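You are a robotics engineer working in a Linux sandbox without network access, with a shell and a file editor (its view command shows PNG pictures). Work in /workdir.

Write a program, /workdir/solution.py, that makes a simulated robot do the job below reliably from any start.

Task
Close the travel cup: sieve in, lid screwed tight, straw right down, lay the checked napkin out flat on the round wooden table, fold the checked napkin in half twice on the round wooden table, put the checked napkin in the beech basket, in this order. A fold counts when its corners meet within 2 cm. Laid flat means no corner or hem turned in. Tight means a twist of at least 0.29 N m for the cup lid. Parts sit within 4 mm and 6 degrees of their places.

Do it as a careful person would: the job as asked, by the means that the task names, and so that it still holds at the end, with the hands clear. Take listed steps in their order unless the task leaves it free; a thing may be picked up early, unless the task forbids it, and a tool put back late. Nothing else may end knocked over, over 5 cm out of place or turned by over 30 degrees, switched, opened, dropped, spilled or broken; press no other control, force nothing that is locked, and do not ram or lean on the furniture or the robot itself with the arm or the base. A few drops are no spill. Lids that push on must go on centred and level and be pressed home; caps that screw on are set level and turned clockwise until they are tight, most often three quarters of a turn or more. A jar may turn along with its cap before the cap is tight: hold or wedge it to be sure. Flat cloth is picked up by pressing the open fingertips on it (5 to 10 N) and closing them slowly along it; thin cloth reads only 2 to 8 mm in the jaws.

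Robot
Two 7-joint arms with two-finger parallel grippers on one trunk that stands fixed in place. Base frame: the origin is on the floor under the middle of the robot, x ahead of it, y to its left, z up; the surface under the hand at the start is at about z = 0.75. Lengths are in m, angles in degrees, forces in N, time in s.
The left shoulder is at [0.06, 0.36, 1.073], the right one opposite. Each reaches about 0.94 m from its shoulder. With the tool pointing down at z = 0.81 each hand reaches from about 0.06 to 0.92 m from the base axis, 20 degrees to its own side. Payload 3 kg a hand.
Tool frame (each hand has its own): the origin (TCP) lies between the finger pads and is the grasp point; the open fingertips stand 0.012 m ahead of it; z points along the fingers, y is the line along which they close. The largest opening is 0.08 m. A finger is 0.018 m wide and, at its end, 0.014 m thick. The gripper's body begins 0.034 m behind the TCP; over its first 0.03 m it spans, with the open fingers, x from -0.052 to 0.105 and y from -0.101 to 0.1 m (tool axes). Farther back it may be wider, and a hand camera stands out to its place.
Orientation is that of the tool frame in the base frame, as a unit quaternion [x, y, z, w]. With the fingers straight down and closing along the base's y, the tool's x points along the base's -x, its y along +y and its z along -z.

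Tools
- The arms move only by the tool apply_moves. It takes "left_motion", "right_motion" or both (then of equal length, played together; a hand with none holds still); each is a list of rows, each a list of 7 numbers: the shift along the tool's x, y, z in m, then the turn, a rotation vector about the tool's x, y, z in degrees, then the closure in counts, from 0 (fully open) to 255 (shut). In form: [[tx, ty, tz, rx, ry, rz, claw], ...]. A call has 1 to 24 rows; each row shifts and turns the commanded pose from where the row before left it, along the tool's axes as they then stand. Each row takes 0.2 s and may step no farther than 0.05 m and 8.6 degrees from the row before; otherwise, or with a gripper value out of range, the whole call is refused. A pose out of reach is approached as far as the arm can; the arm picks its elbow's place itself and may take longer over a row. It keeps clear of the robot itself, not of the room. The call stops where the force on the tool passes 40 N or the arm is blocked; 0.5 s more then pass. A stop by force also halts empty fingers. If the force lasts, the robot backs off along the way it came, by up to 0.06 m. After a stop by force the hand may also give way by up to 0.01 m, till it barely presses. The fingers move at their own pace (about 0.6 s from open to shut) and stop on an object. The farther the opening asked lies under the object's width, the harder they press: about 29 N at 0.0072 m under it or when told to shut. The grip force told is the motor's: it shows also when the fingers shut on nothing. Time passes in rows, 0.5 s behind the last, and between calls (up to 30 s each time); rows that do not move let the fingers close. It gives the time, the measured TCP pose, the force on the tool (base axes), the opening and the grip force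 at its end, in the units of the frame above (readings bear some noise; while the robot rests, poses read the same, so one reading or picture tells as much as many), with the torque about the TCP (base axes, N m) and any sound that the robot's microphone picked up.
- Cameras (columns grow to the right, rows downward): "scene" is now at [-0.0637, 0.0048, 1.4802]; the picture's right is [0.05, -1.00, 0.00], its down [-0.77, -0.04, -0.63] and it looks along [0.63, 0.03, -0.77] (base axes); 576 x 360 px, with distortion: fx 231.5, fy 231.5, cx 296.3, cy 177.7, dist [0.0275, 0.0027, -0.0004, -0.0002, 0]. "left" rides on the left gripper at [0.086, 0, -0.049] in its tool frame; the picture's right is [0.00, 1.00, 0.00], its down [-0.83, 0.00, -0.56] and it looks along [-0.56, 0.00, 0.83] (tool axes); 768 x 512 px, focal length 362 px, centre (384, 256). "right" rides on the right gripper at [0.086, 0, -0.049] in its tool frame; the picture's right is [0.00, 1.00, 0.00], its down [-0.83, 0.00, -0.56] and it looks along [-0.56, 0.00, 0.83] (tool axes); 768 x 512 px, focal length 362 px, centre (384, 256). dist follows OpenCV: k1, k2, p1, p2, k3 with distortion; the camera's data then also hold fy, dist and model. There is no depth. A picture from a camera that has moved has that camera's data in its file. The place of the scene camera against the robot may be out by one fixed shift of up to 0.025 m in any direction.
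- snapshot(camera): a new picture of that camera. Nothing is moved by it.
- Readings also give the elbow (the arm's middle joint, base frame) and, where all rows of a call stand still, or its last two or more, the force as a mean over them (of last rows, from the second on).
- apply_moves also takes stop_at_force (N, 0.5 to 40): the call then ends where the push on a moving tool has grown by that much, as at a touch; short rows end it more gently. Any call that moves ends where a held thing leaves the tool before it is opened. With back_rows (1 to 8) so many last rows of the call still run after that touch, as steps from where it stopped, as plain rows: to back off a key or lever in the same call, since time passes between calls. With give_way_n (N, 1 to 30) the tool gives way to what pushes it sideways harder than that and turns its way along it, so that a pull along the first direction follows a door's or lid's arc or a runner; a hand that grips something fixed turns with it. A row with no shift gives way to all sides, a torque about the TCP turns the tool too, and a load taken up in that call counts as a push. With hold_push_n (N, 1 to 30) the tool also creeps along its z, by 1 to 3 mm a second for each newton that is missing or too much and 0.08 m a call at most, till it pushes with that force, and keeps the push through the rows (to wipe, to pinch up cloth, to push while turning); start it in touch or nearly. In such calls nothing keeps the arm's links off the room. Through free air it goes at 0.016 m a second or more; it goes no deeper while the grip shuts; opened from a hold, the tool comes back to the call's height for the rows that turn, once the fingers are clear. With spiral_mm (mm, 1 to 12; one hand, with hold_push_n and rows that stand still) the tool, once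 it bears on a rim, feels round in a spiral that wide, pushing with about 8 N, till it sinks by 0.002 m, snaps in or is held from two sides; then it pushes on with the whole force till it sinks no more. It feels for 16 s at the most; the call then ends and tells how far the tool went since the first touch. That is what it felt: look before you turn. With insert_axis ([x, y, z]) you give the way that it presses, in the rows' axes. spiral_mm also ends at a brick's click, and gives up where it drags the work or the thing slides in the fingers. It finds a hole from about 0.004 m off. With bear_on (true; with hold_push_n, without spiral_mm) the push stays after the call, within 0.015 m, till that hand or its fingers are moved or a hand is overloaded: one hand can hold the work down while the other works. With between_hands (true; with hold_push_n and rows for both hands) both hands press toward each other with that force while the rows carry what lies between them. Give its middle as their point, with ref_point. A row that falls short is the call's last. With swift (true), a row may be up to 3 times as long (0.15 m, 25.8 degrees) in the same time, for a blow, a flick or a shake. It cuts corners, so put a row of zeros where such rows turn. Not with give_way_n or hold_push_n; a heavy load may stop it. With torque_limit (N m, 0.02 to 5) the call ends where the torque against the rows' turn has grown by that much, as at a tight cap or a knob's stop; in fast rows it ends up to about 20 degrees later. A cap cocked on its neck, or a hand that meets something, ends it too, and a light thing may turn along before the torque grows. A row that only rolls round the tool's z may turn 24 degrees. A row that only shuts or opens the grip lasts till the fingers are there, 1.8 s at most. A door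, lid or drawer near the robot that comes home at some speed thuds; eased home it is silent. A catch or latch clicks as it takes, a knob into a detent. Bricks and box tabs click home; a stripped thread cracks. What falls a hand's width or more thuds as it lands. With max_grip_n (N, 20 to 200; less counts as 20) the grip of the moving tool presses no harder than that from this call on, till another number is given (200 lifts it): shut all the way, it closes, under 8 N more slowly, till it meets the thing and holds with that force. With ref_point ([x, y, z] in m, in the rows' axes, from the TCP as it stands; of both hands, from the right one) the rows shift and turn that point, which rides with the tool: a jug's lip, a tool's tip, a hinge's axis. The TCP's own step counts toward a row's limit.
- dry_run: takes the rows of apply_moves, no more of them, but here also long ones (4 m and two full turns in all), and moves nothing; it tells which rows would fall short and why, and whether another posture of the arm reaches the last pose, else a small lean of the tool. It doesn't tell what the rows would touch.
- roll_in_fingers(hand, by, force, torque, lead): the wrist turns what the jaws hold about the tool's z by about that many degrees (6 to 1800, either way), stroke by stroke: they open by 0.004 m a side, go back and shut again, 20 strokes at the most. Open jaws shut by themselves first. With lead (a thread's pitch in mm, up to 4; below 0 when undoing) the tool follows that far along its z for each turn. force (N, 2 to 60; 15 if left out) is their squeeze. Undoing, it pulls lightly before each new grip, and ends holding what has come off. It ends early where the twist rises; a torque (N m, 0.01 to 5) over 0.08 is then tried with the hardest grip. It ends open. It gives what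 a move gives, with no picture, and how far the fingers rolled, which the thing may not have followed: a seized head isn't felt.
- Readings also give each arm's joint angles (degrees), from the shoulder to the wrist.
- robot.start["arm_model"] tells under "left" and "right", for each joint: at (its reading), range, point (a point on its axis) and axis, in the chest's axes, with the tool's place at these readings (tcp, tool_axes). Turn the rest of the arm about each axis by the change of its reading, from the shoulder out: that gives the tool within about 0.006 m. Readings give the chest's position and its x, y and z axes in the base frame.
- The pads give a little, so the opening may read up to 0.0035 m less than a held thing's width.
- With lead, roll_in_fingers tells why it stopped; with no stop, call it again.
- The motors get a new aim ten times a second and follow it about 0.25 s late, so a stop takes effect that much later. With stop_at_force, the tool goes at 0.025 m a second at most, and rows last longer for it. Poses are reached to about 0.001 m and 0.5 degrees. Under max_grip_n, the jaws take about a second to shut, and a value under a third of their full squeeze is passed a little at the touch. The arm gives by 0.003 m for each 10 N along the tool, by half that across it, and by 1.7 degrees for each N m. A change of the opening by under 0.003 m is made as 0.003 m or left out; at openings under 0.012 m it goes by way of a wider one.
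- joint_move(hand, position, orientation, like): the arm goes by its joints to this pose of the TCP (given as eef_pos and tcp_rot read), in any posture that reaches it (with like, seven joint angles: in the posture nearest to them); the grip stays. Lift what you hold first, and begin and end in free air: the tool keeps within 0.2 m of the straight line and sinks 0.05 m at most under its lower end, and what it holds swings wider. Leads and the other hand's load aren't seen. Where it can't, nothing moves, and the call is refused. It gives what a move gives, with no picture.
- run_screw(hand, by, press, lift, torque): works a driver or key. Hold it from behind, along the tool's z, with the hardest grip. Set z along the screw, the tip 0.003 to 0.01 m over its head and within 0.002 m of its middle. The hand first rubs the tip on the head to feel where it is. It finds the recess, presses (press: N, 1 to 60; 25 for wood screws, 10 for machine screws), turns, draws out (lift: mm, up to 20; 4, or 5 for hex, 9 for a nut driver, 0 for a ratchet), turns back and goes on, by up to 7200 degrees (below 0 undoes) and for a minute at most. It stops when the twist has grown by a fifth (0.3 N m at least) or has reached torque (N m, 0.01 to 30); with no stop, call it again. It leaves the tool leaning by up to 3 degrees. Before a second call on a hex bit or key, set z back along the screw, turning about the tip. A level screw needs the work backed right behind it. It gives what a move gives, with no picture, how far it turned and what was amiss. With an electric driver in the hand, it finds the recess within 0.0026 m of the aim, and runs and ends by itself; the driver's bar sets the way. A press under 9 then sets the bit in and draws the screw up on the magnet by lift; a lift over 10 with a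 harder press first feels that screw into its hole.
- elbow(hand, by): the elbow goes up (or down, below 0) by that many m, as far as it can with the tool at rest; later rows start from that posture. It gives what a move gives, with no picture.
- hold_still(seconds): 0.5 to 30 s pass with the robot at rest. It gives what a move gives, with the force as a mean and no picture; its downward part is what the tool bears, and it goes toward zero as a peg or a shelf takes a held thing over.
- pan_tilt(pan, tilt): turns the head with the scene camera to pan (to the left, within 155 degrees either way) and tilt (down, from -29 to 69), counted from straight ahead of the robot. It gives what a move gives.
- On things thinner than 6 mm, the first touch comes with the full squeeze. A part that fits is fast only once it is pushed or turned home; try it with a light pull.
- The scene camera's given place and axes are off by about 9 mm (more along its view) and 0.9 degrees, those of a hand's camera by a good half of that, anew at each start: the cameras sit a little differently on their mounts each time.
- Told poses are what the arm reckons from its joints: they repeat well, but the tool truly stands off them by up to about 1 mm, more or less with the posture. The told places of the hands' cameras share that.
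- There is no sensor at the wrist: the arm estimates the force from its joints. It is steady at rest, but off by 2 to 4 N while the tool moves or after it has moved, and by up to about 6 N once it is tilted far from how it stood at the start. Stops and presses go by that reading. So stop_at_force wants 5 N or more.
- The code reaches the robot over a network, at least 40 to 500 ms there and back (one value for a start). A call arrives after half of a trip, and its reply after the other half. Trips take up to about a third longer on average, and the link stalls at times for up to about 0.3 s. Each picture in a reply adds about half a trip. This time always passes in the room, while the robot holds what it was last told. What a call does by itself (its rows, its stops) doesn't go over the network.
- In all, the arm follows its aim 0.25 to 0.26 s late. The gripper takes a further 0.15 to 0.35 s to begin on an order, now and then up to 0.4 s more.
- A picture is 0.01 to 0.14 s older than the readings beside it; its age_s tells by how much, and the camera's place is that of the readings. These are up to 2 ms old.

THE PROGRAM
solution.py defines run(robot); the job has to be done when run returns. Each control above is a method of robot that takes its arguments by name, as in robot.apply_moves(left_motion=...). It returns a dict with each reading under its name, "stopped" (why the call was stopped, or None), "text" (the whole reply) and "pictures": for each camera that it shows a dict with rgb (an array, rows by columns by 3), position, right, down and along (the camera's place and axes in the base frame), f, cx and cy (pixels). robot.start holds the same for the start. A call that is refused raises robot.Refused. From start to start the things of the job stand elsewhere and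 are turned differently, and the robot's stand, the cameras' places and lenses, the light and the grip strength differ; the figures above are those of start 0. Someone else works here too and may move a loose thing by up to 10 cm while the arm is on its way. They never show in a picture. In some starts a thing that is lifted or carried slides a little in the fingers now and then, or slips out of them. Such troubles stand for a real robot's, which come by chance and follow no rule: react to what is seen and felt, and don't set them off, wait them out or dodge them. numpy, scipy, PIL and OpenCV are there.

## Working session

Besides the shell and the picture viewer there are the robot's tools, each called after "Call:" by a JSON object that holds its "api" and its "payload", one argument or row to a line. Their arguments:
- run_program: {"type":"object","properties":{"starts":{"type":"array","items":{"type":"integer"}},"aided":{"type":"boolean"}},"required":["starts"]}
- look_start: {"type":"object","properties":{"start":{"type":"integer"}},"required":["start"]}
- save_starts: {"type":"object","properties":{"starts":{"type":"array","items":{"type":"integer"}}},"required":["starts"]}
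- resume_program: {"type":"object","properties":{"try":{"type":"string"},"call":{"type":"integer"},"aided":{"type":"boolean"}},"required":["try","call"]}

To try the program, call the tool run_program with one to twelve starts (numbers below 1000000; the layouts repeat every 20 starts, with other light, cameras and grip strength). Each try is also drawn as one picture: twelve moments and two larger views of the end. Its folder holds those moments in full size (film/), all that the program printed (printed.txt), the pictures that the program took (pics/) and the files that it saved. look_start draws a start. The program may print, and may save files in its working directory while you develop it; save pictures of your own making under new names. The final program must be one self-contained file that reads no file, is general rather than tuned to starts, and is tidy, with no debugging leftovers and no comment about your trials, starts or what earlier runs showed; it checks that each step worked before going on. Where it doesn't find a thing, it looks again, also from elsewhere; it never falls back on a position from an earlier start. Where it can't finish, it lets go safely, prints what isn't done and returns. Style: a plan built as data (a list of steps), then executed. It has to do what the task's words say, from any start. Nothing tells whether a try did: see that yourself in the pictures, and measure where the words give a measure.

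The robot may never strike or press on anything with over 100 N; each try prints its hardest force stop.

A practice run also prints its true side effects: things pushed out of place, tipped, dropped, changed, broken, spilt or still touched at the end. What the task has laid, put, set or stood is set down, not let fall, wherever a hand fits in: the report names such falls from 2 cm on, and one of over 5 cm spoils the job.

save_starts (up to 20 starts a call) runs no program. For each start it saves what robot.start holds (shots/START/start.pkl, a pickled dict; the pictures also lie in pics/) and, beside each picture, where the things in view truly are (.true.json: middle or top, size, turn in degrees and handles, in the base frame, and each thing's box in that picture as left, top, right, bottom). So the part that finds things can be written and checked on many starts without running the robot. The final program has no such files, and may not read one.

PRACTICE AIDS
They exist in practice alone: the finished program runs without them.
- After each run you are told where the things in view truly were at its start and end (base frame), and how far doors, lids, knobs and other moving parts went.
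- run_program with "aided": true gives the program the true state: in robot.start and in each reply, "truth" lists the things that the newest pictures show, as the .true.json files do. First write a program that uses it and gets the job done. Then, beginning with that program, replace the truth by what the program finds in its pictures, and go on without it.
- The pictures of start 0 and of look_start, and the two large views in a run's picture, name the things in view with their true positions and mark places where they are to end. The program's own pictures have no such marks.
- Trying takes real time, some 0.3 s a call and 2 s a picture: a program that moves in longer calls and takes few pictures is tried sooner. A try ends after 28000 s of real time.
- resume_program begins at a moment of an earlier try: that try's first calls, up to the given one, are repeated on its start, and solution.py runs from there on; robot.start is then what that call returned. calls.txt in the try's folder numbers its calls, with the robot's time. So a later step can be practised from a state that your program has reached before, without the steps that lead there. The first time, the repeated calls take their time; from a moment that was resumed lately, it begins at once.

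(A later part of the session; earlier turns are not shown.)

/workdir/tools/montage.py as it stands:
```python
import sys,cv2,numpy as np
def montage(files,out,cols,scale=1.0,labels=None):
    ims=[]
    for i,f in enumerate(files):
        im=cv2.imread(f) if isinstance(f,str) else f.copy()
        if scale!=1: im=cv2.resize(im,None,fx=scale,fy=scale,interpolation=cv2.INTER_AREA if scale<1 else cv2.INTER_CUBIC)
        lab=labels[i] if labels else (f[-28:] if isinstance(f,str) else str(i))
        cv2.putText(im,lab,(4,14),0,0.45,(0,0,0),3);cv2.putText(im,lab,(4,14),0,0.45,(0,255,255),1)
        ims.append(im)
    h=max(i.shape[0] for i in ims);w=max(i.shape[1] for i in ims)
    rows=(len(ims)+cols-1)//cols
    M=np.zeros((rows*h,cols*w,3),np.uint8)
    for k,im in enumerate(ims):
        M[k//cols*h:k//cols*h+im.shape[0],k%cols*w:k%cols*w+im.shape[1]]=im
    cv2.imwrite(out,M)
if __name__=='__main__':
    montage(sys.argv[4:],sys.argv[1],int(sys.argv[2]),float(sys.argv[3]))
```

```bash
cd /workdir; cat tools/sh.py; for s in 0 2; do echo == $s; cat runs/010_start$s/printed.txt | head -5; python3 tools/sh.py runs/010_start$s/log.txt | cut -c1-230; done; ls runs/010_start0 runs/010_start0/pics
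```

```text
import sys,re
prev={}
for l in open(sys.argv[1]):
    l=l.rstrip()
    if l.startswith('MOUNT'): continue
    if l.startswith('TRUTH'):
        d={re.match('[a-z]+',t).group():t for t in l.split()[1:]}
        ch=[t for k,t in d.items() if prev.get(k)!=t]; prev.update(d)
        if ch: print('  *',' '.join(ch))
        continue
    if len(sys.argv)<3: l=re.sub(r' q=\[[^]]*\]','',l)
    l=re.sub(r'stopped in row (\d+)[^:]*: ',r'row\1:',l).replace('the force on the tool changed by as much as was asked','touch').replace('the torque','torque')
    print(l[:330])
== 0
r 0.0 22.8; r 0.0016 29.6; l 0.0018 29.3; r 0.0 22.4; r 0.0016 28.6; stopped in row 10 (right hand): the force on the tool passed its limit at 40 N (; gave up; t=2.6 l [0.3996,0.05,0.9999] az=100 e=[-0.4,0.0,-0.1][-0.0,0.2,0.3] F=[0.2,1.7,0.3] T=0.1 w=0.08 g=0.0
t=2.6 r [0.4592,-0.3498,0.9501] az=240 e=[-0.8,0.2,0.1][0.2,-0.3,-0.0] F=[1.2,-0.3,0.3] T=0.08 w=0.08 g=0.2
t=4.1 r [0.4684,-0.3591,0.7743] az=240 e=[-0.8,0.8,0.3][0.2,0.1,0.1] F=[-0.9,0.4,-0.4] T=0.02 w=0.0299 g=0.1
t=5.5 r [0.4692,-0.3599,0.7646] az=240 e=[0.0,-0.0,10.6][0.2,0.3,0.0] F=[-0.4,-1.1,0.6] T=0.03 w=0.0299 g=0.3 row4:touch
t=13.1 r [0.4701,-0.3596,0.764] az=240 e=[0.9,0.3,-0.6][0.3,0.4,-0.2] F=[0.0,-1.5,6.8] T=-0.09 w=0.0018 g=0.4
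t=14.3 r [0.4686,-0.3598,0.7781] az=240 e=[-0.6,0.1,-1.9][0.2,0.1,-0.2] F=[0.7,-1.0,-1.2] T=-0.15 w=0.0 g=22.8
t=15.7 r [0.4688,-0.3598,0.7903] az=240 e=[0.2,0.0,0.3][0.2,0.1,-0.2] F=[-1.7,-0.8,-1.1] T=-0.06 w=0.0299 g=0.1
t=17.0 r [0.4741,-0.3624,0.7755] az=240 e=[0.2,0.2,1.5][0.2,0.1,-0.2] F=[0.9,0.8,0.8] T=-0.03 w=0.035 g=0.0
t=18.5 r [0.4738,-0.3625,0.7649] az=240 e=[-0.1,0.1,10.9][0.1,0.2,-0.3] F=[-1.5,-2.1,1.7] T=-0.05 w=0.035 g=0.3 row5:touch
t=21.7 r [0.4745,-0.3628,0.7643] az=240 e=[0.6,-0.2,-0.6][-0.1,-0.1,-0.1] F=[-2.4,1.1,8.0] T=0.01 w=0.0016 g=29.7
t=22.4 r [0.4739,-0.3627,0.7806] az=240 e=[-0.0,-0.1,0.6][-0.2,-0.2,-0.1] F=[-1.2,-1.0,-0.7] T=-0.11 w=0.0016 g=29.6
t=25.1 r [0.455,-0.2198,0.7853] az=260 e=[0.0,0.2,0.3][0.0,-0.1,0.1] F=[-1.2,-2.9,-0.5] T=-0.02 w=0.0016 g=29.1
t=27.0 r [0.4551,-0.2195,0.7999] az=260 e=[0.1,0.5,-0.1][0.0,-0.1,0.1] F=[-1.5,-0.4,0.0] T=-0.12 w=0.0398 g=0.0
t=31.0 r [0.605,-0.3697,1.0308] az=180 e=[0.2,0.3,0.8][0.0,-0.1,0.2] F=[-0.6,-0.3,-1.0] T=-0.14 w=0.0798 g=0.0
NAP right [[644, -320, 769], [649, -398, 751], [399, -477, 751], [425, -233, 751]] 0.48 0.801 [[649, -398, 751], [547, -212, 773], [387, -247, 758], [399, -477, 751]]
dirs [np.float64(-160.41466339615266), np.float64(134.2605679801808), np.float64(60.09236667743898), np.float64(-74.56697269748118)]
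t=34.7 l [0.4206,-0.199,0.9793] az=90 e=[0.6,1.0,-0.7][0.4,0.2,0.4] F=[-0.9,2.5,0.7] T=0.06 w=0.08 g=0.0
t=34.7 r [0.4707,-0.5498,0.9209] az=270 e=[0.7,0.2,0.9][0.3,0.0,-0.2] F=[-0.6,-1.7,0.6] T=0.07 w=0.0798 g=0.0
t=36.4 l [0.4385,-0.2528,0.7746] az=60 e=[1.2,1.0,0.6][-0.0,0.0,0.2] F=[0.2,2.4,0.1] T=0.08 w=0.0306 g=0.0
t=37.9 l [0.4387,-0.2527,0.7649] az=60 e=[1.4,1.1,10.9][-0.0,0.1,-0.1] F=[0.7,0.4,2.1] T=0.11 w=0.0207 g=0.0 row4:touch
t=41.6 l [0.4394,-0.2533,0.7649] az=60 e=[2.1,0.5,0.0][-0.2,0.5,0.1] F=[1.2,0.7,6.8] T=0.15 w=0.0021 g=28.9
t=42.4 l [0.4392,-0.2522,0.7778] az=60 e=[1.9,1.6,-2.2][-0.2,0.5,0.1] F=[1.3,-0.2,-0.6] T=-0.05 w=0.0018 g=29.3
t=44.4 r [0.4157,-0.4602,0.7745] az=285 e=[-0.5,-0.3,0.5][-0.1,-0.0,-0.3] F=[-0.4,0.4,0.3] T=0.01 w=0.0299 g=0.0
t=45.9 r [0.4158,-0.46,0.7637] az=285 e=[-0.4,-0.1,9.7][-0.2,-0.0,-0.3] F=[-0.2,-0.5,-0.1] T=0.09 w=0.0299 g=0.1 row5:touch
t=49.4 r [0.416,-0.4599,0.7633] az=285 e=[-0.2,0.0,-0.4][0.0,-0.2,-0.0] F=[-3.3,-0.4,17.6] T=0.02 w=0.0 g=23.0
t=50.2 r [0.4152,-0.46,0.78] az=285 e=[-1.0,-0.1,0.0][0.0,-0.2,-0.0] F=[0.1,-1.2,-1.1] T=-0.07 w=0.0 g=22.4
t=51.5 r [0.4162,-0.4599,0.7902] az=285 e=[0.0,0.0,0.2][0.0,-0.2,-0.0] F=[-0.2,-0.5,0.0] T=-0.01 w=0.0299 g=0.0
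t=52.9 r [0.421,-0.4587,0.7747] az=285 e=[-0.5,-0.2,0.7][0.0,-0.3,0.0] F=[-1.1,-1.4,1.0] T=0.11 w=0.035 g=0.1
t=54.4 r [0.4215,-0.4592,0.7638] az=285 e=[0.0,-0.7,9.8][0.0,-0.2,-0.0] F=[-1.1,-1.0,0.4] T=-0.04 w=0.035 g=0.0 row5:touch
t=58.7 r [0.4211,-0.4582,0.7633] az=285 e=[-0.4,0.3,-0.5][0.0,0.1,0.2] F=[-7.0,2.0,31.2] T=-0.08 w=0.0016 g=29.3
t=59.5 r [0.4215,-0.4584,0.7797] az=285 e=[0.0,0.1,-0.3][0.0,0.1,0.1] F=[-0.4,-0.9,-0.5] T=-0.02 w=0.0016 g=28.6
t=62.0 l [0.4588,-0.2395,0.9571] az=90 e=[-276.2,-21.5,-132.9][-0.3,-25.8,21.1] F=[0.2,1.3,-0.4] T=-0.13 w=0.0018 g=28.9 row10:the force on the tool passed its limit at 40 N (the readings are from after the stop) ['stops so far: 1
t=62.0 r [0.4663,-0.4971,0.9525] az=270 e=[-268.7,18.9,-137.5][0.5,-0.2,0.9] F=[-2.2,-1.6,0.7] T=-0.16 w=0.0 g=23.1 row10:the force on the tool passed its limit at 40 N (the readings are from after the stop) ['stops so far: 1,the 
== 2
r 0.0 14.3; r 0.0019 22.4; l 0.0 8.2; l 0.0022 21.0; r 0.0 17.8; r 0.0 0.0; r 0.0022 20.6; short l 0.007; short r 0.01; short l 0.008; short r 0.005; FLAT 0.65 [[596, -224, 752], [665, -415, 751], [396, -527, 751], [399, -232, 751]]; t=2.7 l [0.4002,0.0498,0.9999] az=100 e=[0.2,-0.2,-0.1][0.1,-0.2,0.1] F=[1.1,1.0,1.1] T=-0.07 w=0.08 g=0.1
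t=2.7 r [0.4599,-0.3499,0.9501] az=240 e=[-0.1,0.1,0.1][0.0,0.1,0.2] F=[2.3,-0.5,0.0] T=0.01 w=0.08 g=0.1
t=4.3 r [0.4693,-0.36,0.7741] az=240 e=[0.1,-0.1,0.1][0.1,-0.1,0.2] F=[0.3,-1.5,0.8] T=0.03 w=0.0301 g=0.1
t=5.7 r [0.4698,-0.3603,0.7649] az=240 e=[0.6,-0.4,10.9][0.1,-0.1,0.1] F=[1.0,-0.4,2.4] T=-0.09 w=0.0301 g=0.1 row4:touch
t=8.5 r [0.4702,-0.36,0.7644] az=240 e=[1.0,-0.1,-0.5][0.2,0.5,-0.2] F=[1.4,-1.7,7.6] T=-0.24 w=0.0 g=14.6
t=9.2 r [0.4691,-0.3603,0.7793] az=240 e=[-0.1,-0.4,-0.7][0.2,0.2,-0.1] F=[0.1,-1.0,0.3] T=-0.12 w=0.0 g=14.3
t=10.6 r [0.4695,-0.3596,0.7895] az=240 e=[0.3,0.3,-0.5][0.2,0.2,-0.1] F=[0.1,-1.2,0.5] T=-0.29 w=0.0301 g=0.0
t=12.0 r [0.4738,-0.3622,0.774] az=240 e=[-0.1,0.4,0.0][0.2,0.2,-0.1] F=[0.0,-0.1,0.1] T=-0.12 w=0.035 g=0.1
t=13.5 r [0.4749,-0.3622,0.7648] az=240 e=[1.0,0.4,10.8][0.2,0.4,-0.2] F=[0.0,-0.5,1.9] T=-0.02 w=0.035 g=0.6 row4:touch
t=16.9 r [0.4747,-0.3627,0.7648] az=240 e=[0.8,-0.1,0.0][0.0,0.3,0.0] F=[0.1,-0.3,6.7] T=-0.15 w=0.0019 g=21.8
t=17.7 r [0.4743,-0.3629,0.7793] az=240 e=[0.4,-0.3,-0.7][0.0,0.0,0.0] F=[1.2,-1.1,1.0] T=-0.15 w=0.0019 g=22.4
t=20.4 r [0.4553,-0.2197,0.7849] az=260 e=[0.3,0.3,-0.1][-0.2,-0.0,-0.2] F=[0.6,-0.3,-1.0] T=-0.05 w=0.0019 g=22.1
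t=23.4 r [0.4589,-0.2207,0.7998] az=260 e=[-0.0,-0.0,-0.2][0.1,-0.2,-0.1] F=[1.1,-0.2,0.4] T=-0.05 w=0.0496 g=0.1
t=27.4 r [0.6041,-0.3696,1.0299] az=180 e=[-0.7,0.4,-0.1][0.1,-0.0,-0.0] F=[2.5,0.7,2.5] T=0.06 w=0.0797 g=0.1
NAP right [[640, -286, 774], [652, -366, 751], [393, -461, 751], [440, -200, 751]] 0.45 0.801 [[652, -366, 751], [520, -179, 751], [440, -200, 751], [393, -461, 751]]
dirs [np.float64(-167.56706395119028), np.float64(145.51509678870102), np.float64(56.52809485324716), np.float64(-65.46512502825591)]
t=31.1 l [0.4204,-0.1996,0.9797] az=90 e=[0.4,0.4,-0.3][0.5,-0.4,0.1] F=[3.2,1.6,-0.3] T=-0.17 w=0.08 g=0.1
t=31.1 r [0.4698,-0.5499,0.9207] az=270 e=[-0.2,0.1,0.7][0.0,0.2,0.1] F=[1.0,-0.9,0.2] T=-0.09 w=0.0797 g=0.0
t=32.9 l [0.4557,-0.2177,0.7733] az=70 e=[0.2,0.9,-0.7][0.1,-0.2,0.1] F=[0.6,0.2,0.9] T=-0.1 w=0.0301 g=0.0
t=34.3 l [0.4558,-0.2181,0.7648] az=70 e=[0.3,0.5,10.8][0.1,-0.2,0.0] F=[0.5,-0.4,2.2] T=-0.12 w=0.0301 g=0.6 row4:touch
t=40.7 l [0.4566,-0.2187,0.7643] az=70 e=[1.1,-0.1,-0.5][0.1,-0.1,-0.1] F=[1.2,-2.1,7.4] T=-0.09 w=0.0 g=9.0
t=41.5 l [0.4555,-0.2178,0.7783] az=70 e=[0.0,0.8,-1.7][0.1,-0.1,-0.1] F=[0.8,0.5,-1.1] T=-0.15 w=0.0 g=8.2
t=42.9 l [0.4553,-0.2176,0.7901] az=70 e=[-0.2,0.2,0.1][0.1,-0.1,-0.1] F=[-0.2,-0.8,0.0] T=-0.25 w=0.0301 g=0.0
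t=44.2 l [0.4612,-0.2208,0.7743] az=70 e=[0.6,-0.3,0.3][0.1,-0.1,-0.1] F=[-0.3,1.1,0.4] T=-0.01 w=0.035 g=0.1
t=45.7 l [0.461,-0.2208,0.7643] az=70 e=[0.4,-0.3,10.3][0.1,-0.1,-0.1] F=[1.7,0.9,0.1] T=-0.07 w=0.035 g=0.6 row5:touch
t=48.9 l [0.4616,-0.2221,0.7672] az=70 e=[1.0,-1.6,2.9][0.1,0.2,-0.0] F=[1.2,3.0,8.4] T=-0.2 w=0.0047 g=21.8
t=50.4 l [0.4608,-0.2203,0.7763] az=70 e=[0.2,0.2,-3.7][0.1,-0.2,-0.1] F=[0.8,-1.0,-0.7] T=-0.17 w=0.0022 g=21.0
t=52.2 r [0.4118,-0.4439,0.7734] az=282 e=[0.6,1.1,-0.6][-0.0,0.2,-0.1] F=[1.3,0.1,-0.7] T=0.0 w=0.0415 g=0.0
t=53.7 r [0.4121,-0.445,0.7637] az=281 e=[0.9,0.0,9.7][-0.1,0.2,-0.1] F=[0.5,0.5,-0.1] T=0.02 w=0.0295 g=0.1 row4:touch
t=56.5 r [0.4114,-0.4452,0.764] az=281 e=[0.2,-0.2,0.3][-0.1,0.1,-0.1] F=[0.9,-0.8,1.7] T=-0.12 w=0.0 g=18.4
t=57.3 r [0.4111,-0.4442,0.7797] az=281 e=[-0.1,0.8,-0.3][-0.1,0.2,-0.1] F=[0.2,-0.9,-0.8] T=-0.08 w=0.0 g=17.8
t=58.6 r [0.4116,-0.4446,0.7899] az=281 e=[0.4,0.4,-0.1][-0.1,0.2,-0.1] F=[0.7,0.0,0.4] T=-0.08 w=0.0301 g=0.2
t=60.0 r [0.4171,-0.4433,0.7748] az=281 e=[0.5,0.6,0.8][-0.1,0.1,-0.1] F=[1.7,-0.2,-0.4] T=-0.06 w=0.035 g=0.1
t=61.5 r [0.4171,-0.4437,0.7642] az=281 e=[0.5,0.2,10.2][-0.1,0.1,-0.1] F=[1.2,-1.0,0.1] T=0.01 w=0.035 g=0.2 row5:touch
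t=66.3 r [0.4167,-0.4435,0.7641] az=281 e=[0.1,0.4,-0.1][-0.2,0.2,-0.1] F=[1.0,-0.3,1.1] T=-0.19 w=0.0 g=0.1 row4:the force on the tool passed its limit at 40 N (the readings are from after the stop) ['stops so far: 1,the hardest 
t=67.1 r [0.4173,-0.4435,0.7789] az=281 e=[0.6,0.0,-1.1][0.0,0.0,0.0] F=[0.6,-0.9,-0.3] T=-0.17 w=0.0 g=0.0  ['stops so far: 1,the hardest at 40 N']
t=68.5 r [0.4172,-0.4432,0.7893] az=281 e=[0.5,0.3,-0.7][0.0,0.0,0.0] F=[0.5,-0.6,-0.7] T=-0.2 w=0.035 g=0.0  ['stops so far: 1,the hardest at 40 N']
t=69.9 r [0.4229,-0.4429,0.7738] az=282 e=[0.9,-0.1,-0.2][0.2,0.2,0.0] F=[-0.4,0.7,-0.8] T=0.14 w=0.04 g=0.0  ['stops so far: 1,the hardest at 40 N']
t=71.3 r [0.4229,-0.4423,0.7638] az=282 e=[0.9,0.5,9.8][0.2,0.2,0.0] F=[-0.3,0.3,0.1] T=-0.12 w=0.04 g=0.1 row4:touch ['stops so far: 1,the hardest at 40 N']
t=74.7 r [0.4227,-0.4429,0.7638] az=282 e=[0.7,-0.1,0.0][0.2,-0.2,-0.0] F=[-0.3,-1.3,5.5] T=-0.16 w=0.0022 g=20.4  ['stops so far: 1,the hardest at 40 N']
t=75.5 r [0.4225,-0.4428,0.7795] az=282 e=[0.5,0.0,-0.5][0.4,-0.2,-0.0] F=[0.1,-0.9,-0.4] T=-0.06 w=0.0022 g=20.6  ['stops so far: 1,the hardest at 40 N']
t=80.6 l [0.7306,-0.2234,1.0893] az=90 e=[-4.4,-5.4,-0.7][-0.2,-0.5,-0.1] F=[0.4,-15.7,1.9] T=-0.17 w=0.0022 g=21.5  ['stops so far: 1,the hardest at 40 N']
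t=80.6 r [0.7354,-0.507,1.0931] az=270 e=[0.4,9.0,3.1][0.4,-0.3,0.8] F=[-0.3,15.8,-0.1] T=-0.18 w=0.0022 g=20.6  ['stops so far: 1,the hardest at 40 N']
NAP scene [[795, -198, 883], [755, -420, 838], [728, -519, 1064], [707, -247, 1022]] 0.15 1.105 [[795, -198, 883], [740, -164, 1023], [728, -519, 1064], [736, -518, 1093]]
t=85.7 l [0.4278,-0.2249,0.7838] az=90 e=[-2.2,-6.9,3.8][-0.2,-0.2,-0.7] F=[1.5,-18.1,0.7] T=-0.04 w=0.0022 g=21.2  ['stops so far: 1,the hardest at 40 N']
t=85.7 r [0.4302,-0.5106,0.7807] az=270 e=[0.2,5.4,0.7][0.4,-0.5,0.6] F=[-0.5,18.8,1.6] T=-0.04 w=0.0022 g=20.4  ['stops so far: 1,the hardest at 40 N']
NAP left [[603, -222, 755], [660, -414, 751], [423, -523, 752], [409, -222, 751]] 0.59 0.801 [[660, -414, 751], [613, -169, 772], [426, -167, 775], [423, -523, 752]]
NAP right [[603, -222, 755], [660, -414, 751], [423, -523, 752], [409, -222, 751]] 0.59 0.801 [[660, -414, 751], [613, -169, 772], [426, -167, 775], [423, -523, 752]]
t=89.3 l [0.4336,-0.2177,0.8005] az=90 e=[-0.4,0.3,0.5][0.2,-0.3,-0.2] F=[3.2,0.5,-0.1] T=-0.16 w=0.0502 g=0.1  ['stops so far: 1,the hardest at 40 N']
t=89.3 r [0.4335,-0.5158,0.8005] az=270 e=[-0.5,0.2,0.5][0.3,-0.1,-0.2] F=[1.5,-1.1,-1.1] T=-0.3 w=0.0502 g=0.0  ['stops so far: 1,the hardest at 40 N']
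t=91.3 l [0.434,-0.2176,0.9203] az=90 e=[0.0,0.4,0.3][0.2,-0.3,-0.3] F=[1.0,1.7,0.4] T=-0.2 w=0.0797 g=0.0  ['stops so far: 1,the hardest at 40 N']
t=91.3 r [0.4349,-0.5158,0.9207] az=270 e=[0.9,0.2,0.7][-0.2,0.1,0.2] F=[1.0,-0.7,-0.4] T=-0.1 w=0.08 g=0.1  ['stops so far: 1,the hardest at 40 N']
t=97.0 l [0.36,0.03,0.9998] az=90 e=[0.0,0.0,-0.2][0.2,-0.3,-0.2] F=[1.5,0.3,-0.3] T=-0.12 w=0.0797 g=0.0  ['stops so far: 1,the hardest at 40 N']
t=97.0 r [0.6047,-0.3702,1.0308] az=180 e=[-0.1,-0.2,0.8][0.0,-0.2,0.1] F=[0.6,0.9,1.8] T=0.04 w=0.08 g=0.1  ['stops so far: 1,the hardest at 40 N']
NAP right [[596, -224, 752], [665, -415, 751], [396, -527, 751], [399, -232, 751]] 0.65 0.785 [[665, -415, 751], [601, -167, 770], [412, -189, 762], [396, -527, 751]]
runs/010_start0:
calls.txt
film
film.png
log.txt
pics
printed.txt
solution.py

runs/010_start0/pics:
000_left.json
000_left.png
000_right.json
000_right.png
000_scene.json
000_scene.png
008_right.json
008_right.png
015_right.json
015_right.png
021_right.json
021_right.png
029_left.json
029_left.png
035_right.json
035_right.png
042_right.json
042_right.png
```

```bash
cd /workdir; for s in 3 6 15 1 8 14 5 4; do echo == $s; cat runs/010_start$s/printed.txt | head -3 | cut -c1-600; echo; done; python3 tools/montage.py tmp/m.png 3 0.7 runs/010_start2/pics/0{08,15,21}_right.png $(ls runs/010_start2/pics/*.png | sed -n 7,12p); ls runs/010_start2/pics/*.png
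```

```text
== 3
r 0.0 27.7; r 0.0017 34.5; l 0.0015 35.1; r 0.0 26.8; r 0.0 26.9; r 0.0023 4.1; stopped in row 3 (right hand): the held thing left the tool; the commanded pose ; gave up; 

== 6
r 0.0 17.4; r 0.0018 21.7; l 0.0021 4.9; r 0.0 16.3; r 0.002 22.0; stopped in row 7 (left hand): the held thing left the tool; the commanded pose i; gave up; 

== 15
r 0.0 0.1; r 0.0 0.1; r 0.0108 18.3; l 0.0018 22.0; r 0.0 28.0; r 0.0 27.9; r 0.0018 22.0; stopped in row 13 (left hand): the held thing left the tool; the commanded pose ; gave up; 

== 1
r 0.0014 18.8; l 0.0022 18.1; r 0.0 0.6; r 0.0022 18.1; stopped in row 6 (right hand): the held thing left the tool; the commanded pose ; gave up; 

== 8
r 0.0 17.5; r 0.0 17.1; r 0.0021 21.9; l 0.0016 21.9; r 0.0 17.4; r 0.0 7.1; r 0.0 17.2; gave up; 

== 14
r 0.0015 28.2; l 0.0022 28.3; r 0.0015 28.3; short l 0.009; short r 0.011; short l 0.012; short r 0.008; FLAT 0.65 [[673, -192, 751], [702, -405, 751], [386, -486, 751], [452, -220, 752]]; 

== 5
r 0.0 33.7; r 0.0017 43.2; l 0.0065 18.4; r 0.0007 0.1; FLAT 0.33 [[699, -248, 765], [729, -234, 756], [588, -247, 755], [488, -139, 751]]; 

== 4
r 0.0 0.1; r 0.0 12.4; r 0.0021 23.0; l 0.0018 23.2; r 0.0018 22.9; FLAT 0.95 [[738, -192, 751], [725, -521, 751], [406, -523, 751], [413, -206, 751]]; l 0.0018 22.7; r 0.0 0.7; r 0.0021 21.8; hem [9, 3] -6 325; FOLD1 [22, -13, 1] [11, 10, 1]; r 0.0018 23.1; r 0.0018 22.7; r 0.0021 21.7; FOLD2 [[-31, 44, -2], [45, -153, -2], [1, 84, 7], [-14, 26, -2]]; 

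runs/010_start2/pics/000_left.png
runs/010_start2/pics/000_right.png
runs/010_start2/pics/000_scene.png
runs/010_start2/pics/007_right.png
runs/010_start2/pics/015_right.png
runs/010_start2/pics/020_right.png
runs/010_start2/pics/028_left.png
runs/010_start2/pics/035_left.png
runs/010_start2/pics/042_right.png
runs/010_start2/pics/049_right.png
runs/010_start2/pics/056_right.png
runs/010_start2/pics/059_scene.png
runs/010_start2/pics/062_left.png
runs/010_start2/pics/063_right.png
runs/010_start2/pics/069_right.png[ WARN:0@0.006] global loadsave.cpp:275 findDecoder imread_('runs/010_start2/pics/008_right.png'): can't open/read file: check file path/integrity
Traceback (most recent call last):
  File "/workdir/tools/montage.py", line 17, in <module>
    montage(sys.argv[4:],sys.argv[1],int(sys.argv[2]),float(sys.argv[3]))
    ~~~~~~~^^^^^^^^^^^^^^^^^^^^^^^^^^^^^^^^^^^^^^^^^^^^^^^^^^^^^^^^^^^^^^
  File "/workdir/tools/montage.py", line 6, in montage
    if scale!=1: im=cv2.resize(im,None,fx=scale,fy=scale,interpolation=cv2.INTER_AREA if scale<1 else cv2.INTER_CUBIC)
                    ~~~~~~~~~~^^^^^^^^^^^^^^^^^^^^^^^^^^^^^^^^^^^^^^^^^^^^^^^^^^^^^^^^^^^^^^^^^^^^^^^^^^^^^^^^^^^^^^^^
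cv2.error: OpenCV(4.12.0) /io/opencv/modules/imgproc/src/resize.cpp:4208: error: (-215:Assertion failed) !ssize.empty() in function 'resize'
```

```bash
cd /workdir; python3 tools/montage.py tmp/m.png 3 0.75 $(ls runs/010_start2/pics/*.png | sed -n 4,15p)
```

```text
(no output)
```

View /workdir/tmp/m.png

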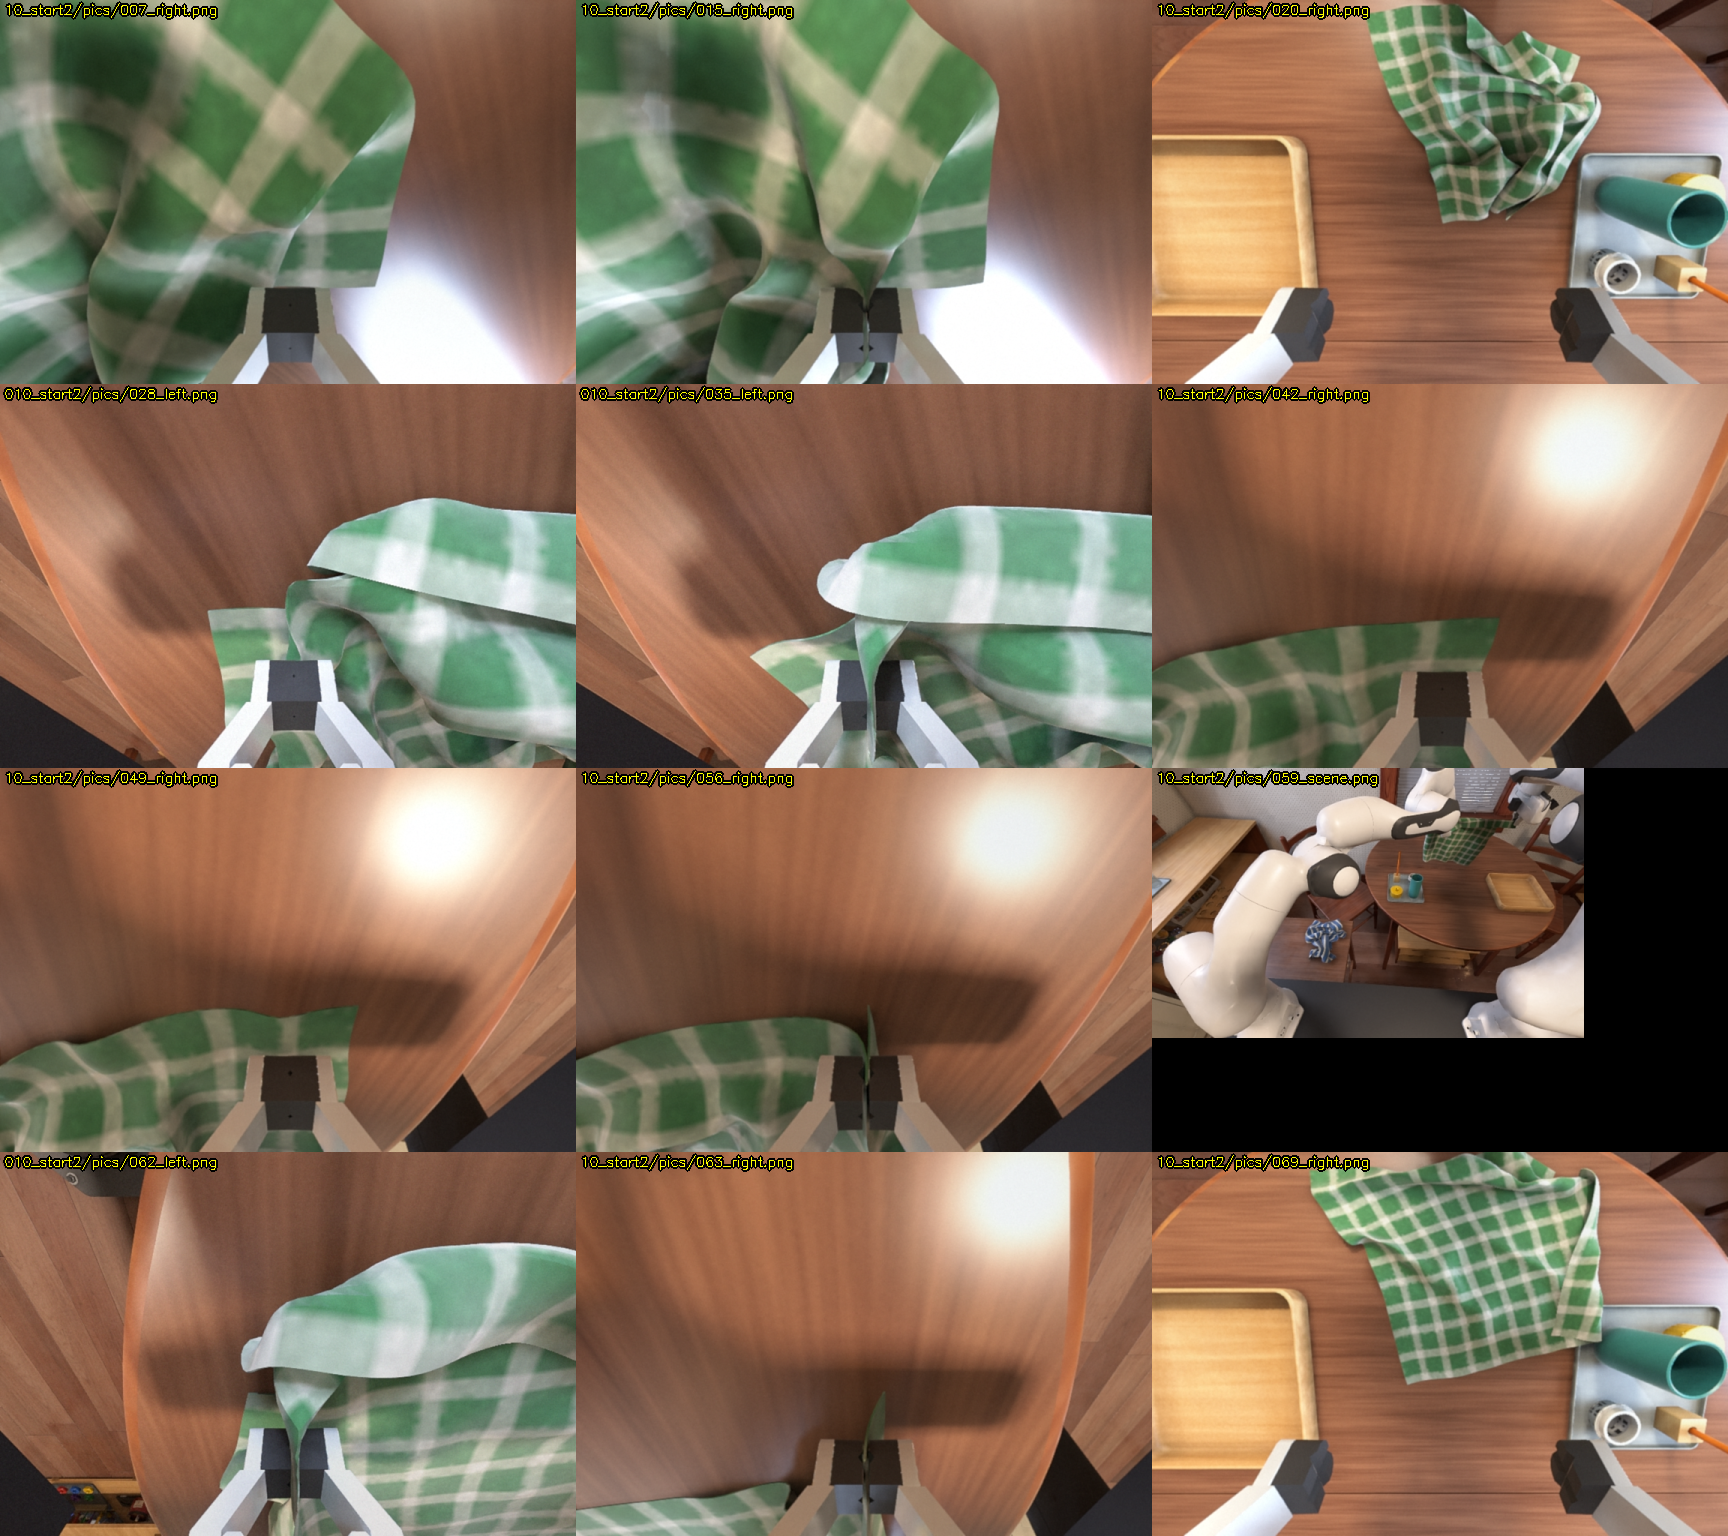

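```bash
cd /workdir; ls runs/010_start4/pics/*.png | wc -l; python3 tools/montage.py tmp/m.png 4 0.58 $(ls runs/010_start4/pics/*.png | tail -20); python3 tools/sh.py runs/010_start4/log.txt | cut -c1-200 | tail -42
```

```text
30
t=133.4 l [0.4003,-0.1683,1.091] az=90 e=[0.3,-0.3,0.0][0.3,0.4,-0.1] F=[0.0,-1.4,0.6] T=-0.05 w=0.0018 g=22.8
t=133.4 r [0.3998,-0.4659,1.09] az=270 e=[-0.2,0.1,-1.0][0.0,0.2,0.1] F=[-0.2,0.3,-1.1] T=0.05 w=0.0021 g=21.4
NAP scene [[428, -208, 775], [391, -529, 792], [394, -527, 1062], [400, -209, 1079]] 0.1 1.092 [[428, -208, 792], [401, -198, 1078], [391, -529, 792], [405, -524, 1043]]
t=138.1 l [0.5963,-0.168,0.9028] az=90 e=[1.3,0.0,1.8][0.3,0.4,-0.1] F=[-1.9,-0.7,2.0] T=-0.05 w=0.0018 g=22.5
t=138.1 r [0.5956,-0.4656,0.9015] az=270 e=[0.6,0.4,0.5][0.0,0.3,0.0] F=[0.9,0.8,-0.7] T=0.02 w=0.0021 g=21.9
NAP left [[435, -203, 751], [402, -526, 751], [590, -526, 873], [597, -208, 891]] 0.59 0.903 [[595, -526, 901], [601, -194, 876], [416, -202, 767], [402, -526, 751]]
NAP right [[435, -203, 751], [402, -526, 751], [590, -527, 873], [597, -208, 891]] 0.59 0.903 [[595, -526, 901], [601, -194, 876], [416, -202, 767], [402, -526, 751]]
t=142.7 l [0.4505,-0.1682,0.7809] az=84 e=[0.9,-0.3,-1.1][0.3,0.2,0.1] F=[0.0,-2.6,0.7] T=-0.12 w=0.0018 g=23.3
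t=142.7 r [0.4199,-0.4645,0.7821] az=264 e=[0.6,-0.1,0.1][0.1,0.0,0.0] F=[0.7,0.0,0.3] T=-0.04 w=0.0021 g=21.7
NAP left [[435, -203, 751], [392, -526, 751], [415, -525, 754], [452, -209, 769]] 0.44 0.783 [[561, -203, 767], [419, -201, 751], [392, -526, 751], [542, -531, 751]]
NAP right [[435, -203, 751], [392, -526, 751], [415, -525, 754], [452, -209, 769]] 0.44 0.783 [[561, -203, 767], [419, -201, 751], [392, -526, 751], [542, -531, 751]]
t=147.2 l [0.4302,-0.1655,0.7988] az=84 e=[0.5,0.4,-1.2][0.3,0.2,0.1] F=[0.2,-1.5,0.2] T=-0.27 w=0.0297 g=0.1
t=147.2 r [0.3998,-0.4624,0.799] az=264 e=[0.4,-0.1,-1.0][0.2,0.2,-0.0] F=[0.4,-1.0,-1.4] T=-0.12 w=0.0301 g=0.1
t=148.6 l [0.4297,-0.1658,0.917] az=84 e=[0.0,0.1,-3.0][0.2,0.4,-0.1] F=[-1.3,-1.2,0.2] T=-0.04 w=0.0798 g=0.0
t=148.6 r [0.4005,-0.4626,0.919] az=264 e=[1.1,-0.3,-1.0][0.2,0.1,0.1] F=[0.7,-0.5,-1.1] T=0.0 w=0.0794 g=0.1
t=153.8 l [0.3583,0.0786,1.001] az=84 e=[-1.7,-1.4,1.0][0.2,0.4,-0.1] F=[-1.3,-1.2,0.6] T=-0.11 w=0.0798 g=0.1
t=153.8 r [0.6045,-0.3199,1.0297] az=180 e=[-0.3,0.1,-0.3][0.0,-0.1,-0.2] F=[-0.7,0.6,-0.8] T=0.07 w=0.0794 g=0.0
NAP right [[428, -198, 751], [386, -522, 751], [397, -512, 752], [450, -211, 752]] 0.46 0.781 [[573, -209, 764], [411, -198, 751], [386, -522, 751], [538, -534, 751]]
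t=156.4 r [0.4721,-0.4786,0.9516] az=172 e=[0.5,0.6,0.1][0.2,0.3,-0.0] F=[1.7,0.4,-1.2] T=0.0 w=0.0794 g=0.0
t=158.5 r [0.4746,-0.4671,0.7731] az=171 e=[1.2,0.2,-0.9][0.0,0.1,0.1] F=[-0.9,-0.2,-1.1] T=0.01 w=0.0315 g=0.0
t=160.2 r [0.4748,-0.4672,0.7643] az=171 e=[1.4,0.1,10.3][0.0,0.1,0.1] F=[0.3,0.3,0.0] T=-0.01 w=0.0287 g=0.3 row4:touch
t=162.9 r [0.4755,-0.4678,0.7662] az=172 e=[2.1,-0.5,1.9][0.3,0.1,0.2] F=[-1.6,0.8,9.8] T=-0.04 w=0.0063 g=18.0
t=164.0 r [0.4746,-0.4667,0.7777] az=172 e=[1.2,0.6,-2.3][0.3,0.2,0.2] F=[0.0,-0.4,0.1] T=-0.08 w=0.0018 g=23.1
t=166.2 r [0.4748,-0.467,0.7897] az=172 e=[0.2,-0.3,-0.3][0.3,0.2,0.2] F=[0.6,-0.3,0.4] T=0.05 w=0.0297 g=0.1
t=167.9 r [0.4741,-0.4626,0.7743] az=172 e=[-0.1,-0.7,0.3][0.3,0.1,0.2] F=[-0.2,0.6,-0.5] T=-0.03 w=0.0347 g=0.1
t=169.6 r [0.4741,-0.4625,0.7646] az=172 e=[-0.1,-0.6,10.6][0.3,0.2,0.2] F=[-0.5,0.1,1.5] T=0.08 w=0.0347 g=0.0 row4:touch
t=172.8 r [0.4748,-0.4628,0.7645] az=171 e=[0.6,-0.9,-0.1][-0.1,0.7,-0.3] F=[1.1,-0.7,6.7] T=0.01 w=0.0018 g=23.6
t=173.9 r [0.4742,-0.4623,0.7789] az=171 e=[-0.0,-0.4,-1.1][-0.1,0.3,-0.1] F=[0.3,-0.5,-0.6] T=0.01 w=0.0018 g=22.7
t=176.0 r [0.4742,-0.4622,0.7891] az=171 e=[-0.0,-0.3,-0.9][-0.1,0.3,-0.1] F=[-0.1,-0.8,-0.9] T=0.06 w=0.035 g=0.1
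t=177.9 r [0.4747,-0.4575,0.773] az=171 e=[-0.3,-1.1,-1.0][-0.1,0.1,0.2] F=[0.0,0.4,-0.2] T=-0.07 w=0.0399 g=0.0
t=179.6 r [0.4746,-0.4575,0.7649] az=171 e=[-0.4,-1.1,10.9][-0.1,0.1,0.1] F=[-0.1,0.7,-0.2] T=-0.02 w=0.0399 g=0.0 row4:touch
t=182.7 r [0.4762,-0.4566,0.7644] az=172 e=[1.2,-0.2,-0.5][0.3,0.3,-0.0] F=[0.4,0.5,3.4] T=0.07 w=0.0021 g=21.6
t=183.8 r [0.475,-0.4569,0.7787] az=172 e=[-0.0,-0.5,-1.3][0.3,0.3,-0.0] F=[0.4,-0.7,-0.2] T=0.08 w=0.0021 g=21.7
t=186.8 r [0.4886,-0.3611,0.8685] az=172 e=[-1.0,-0.6,-1.5][0.3,0.4,0.1] F=[0.0,-0.3,-1.8] T=-0.02 w=0.0021 g=20.6
NAP right [[436, -213, 751], [410, -539, 751], [434, -438, 851], [454, -232, 751]] 0.37 0.871 [[575, -232, 768], [420, -212, 751], [410, -539, 751], [440, -533, 766]]
t=190.0 r [0.5084,-0.2328,0.8283] az=172 e=[-0.7,-0.8,-1.7][0.3,0.4,0.1] F=[0.9,-0.3,-1.5] T=-0.08 w=0.0021 g=21.6
NAP right [[436, -213, 751], [504, -458, 751], [440, -280, 821], [453, -234, 751]] 0.3 0.83 [[576, -232, 767], [420, -212, 751], [411, -431, 763], [504, -458, 751]]
t=192.5 r [0.5184,-0.1676,0.7809] az=172 e=[-0.5,0.1,0.9][0.3,0.4,0.1] F=[-0.1,-0.6,-0.4] T=0.09 w=0.0021 g=20.8
NAP right [[432, -206, 751], [507, -403, 751], [453, -235, 780], [449, -224, 751]] 0.25 0.784 [[574, -211, 766], [416, -206, 751], [405, -373, 769], [566, -351, 761]]
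t=196.2 r [0.5216,-0.1475,0.801] az=172 e=[-0.3,0.5,1.0][0.3,0.4,0.1] F=[0.2,0.8,-0.1] T=0.03 w=0.0301 g=0.0
t=199.1 r [0.6033,-0.3196,1.0309] az=180 e=[-1.5,0.4,0.9][0.2,0.3,-0.0] F=[-0.7,1.4,-1.3] T=0.15 w=0.0801 g=0.1
NAP right [[432, -202, 751], [508, -399, 751], [464, -162, 760], [449, -220, 751]] 0.27 0.783 [[574, -206, 766], [415, -202, 751], [419, -382, 762], [567, -347, 761]]
```

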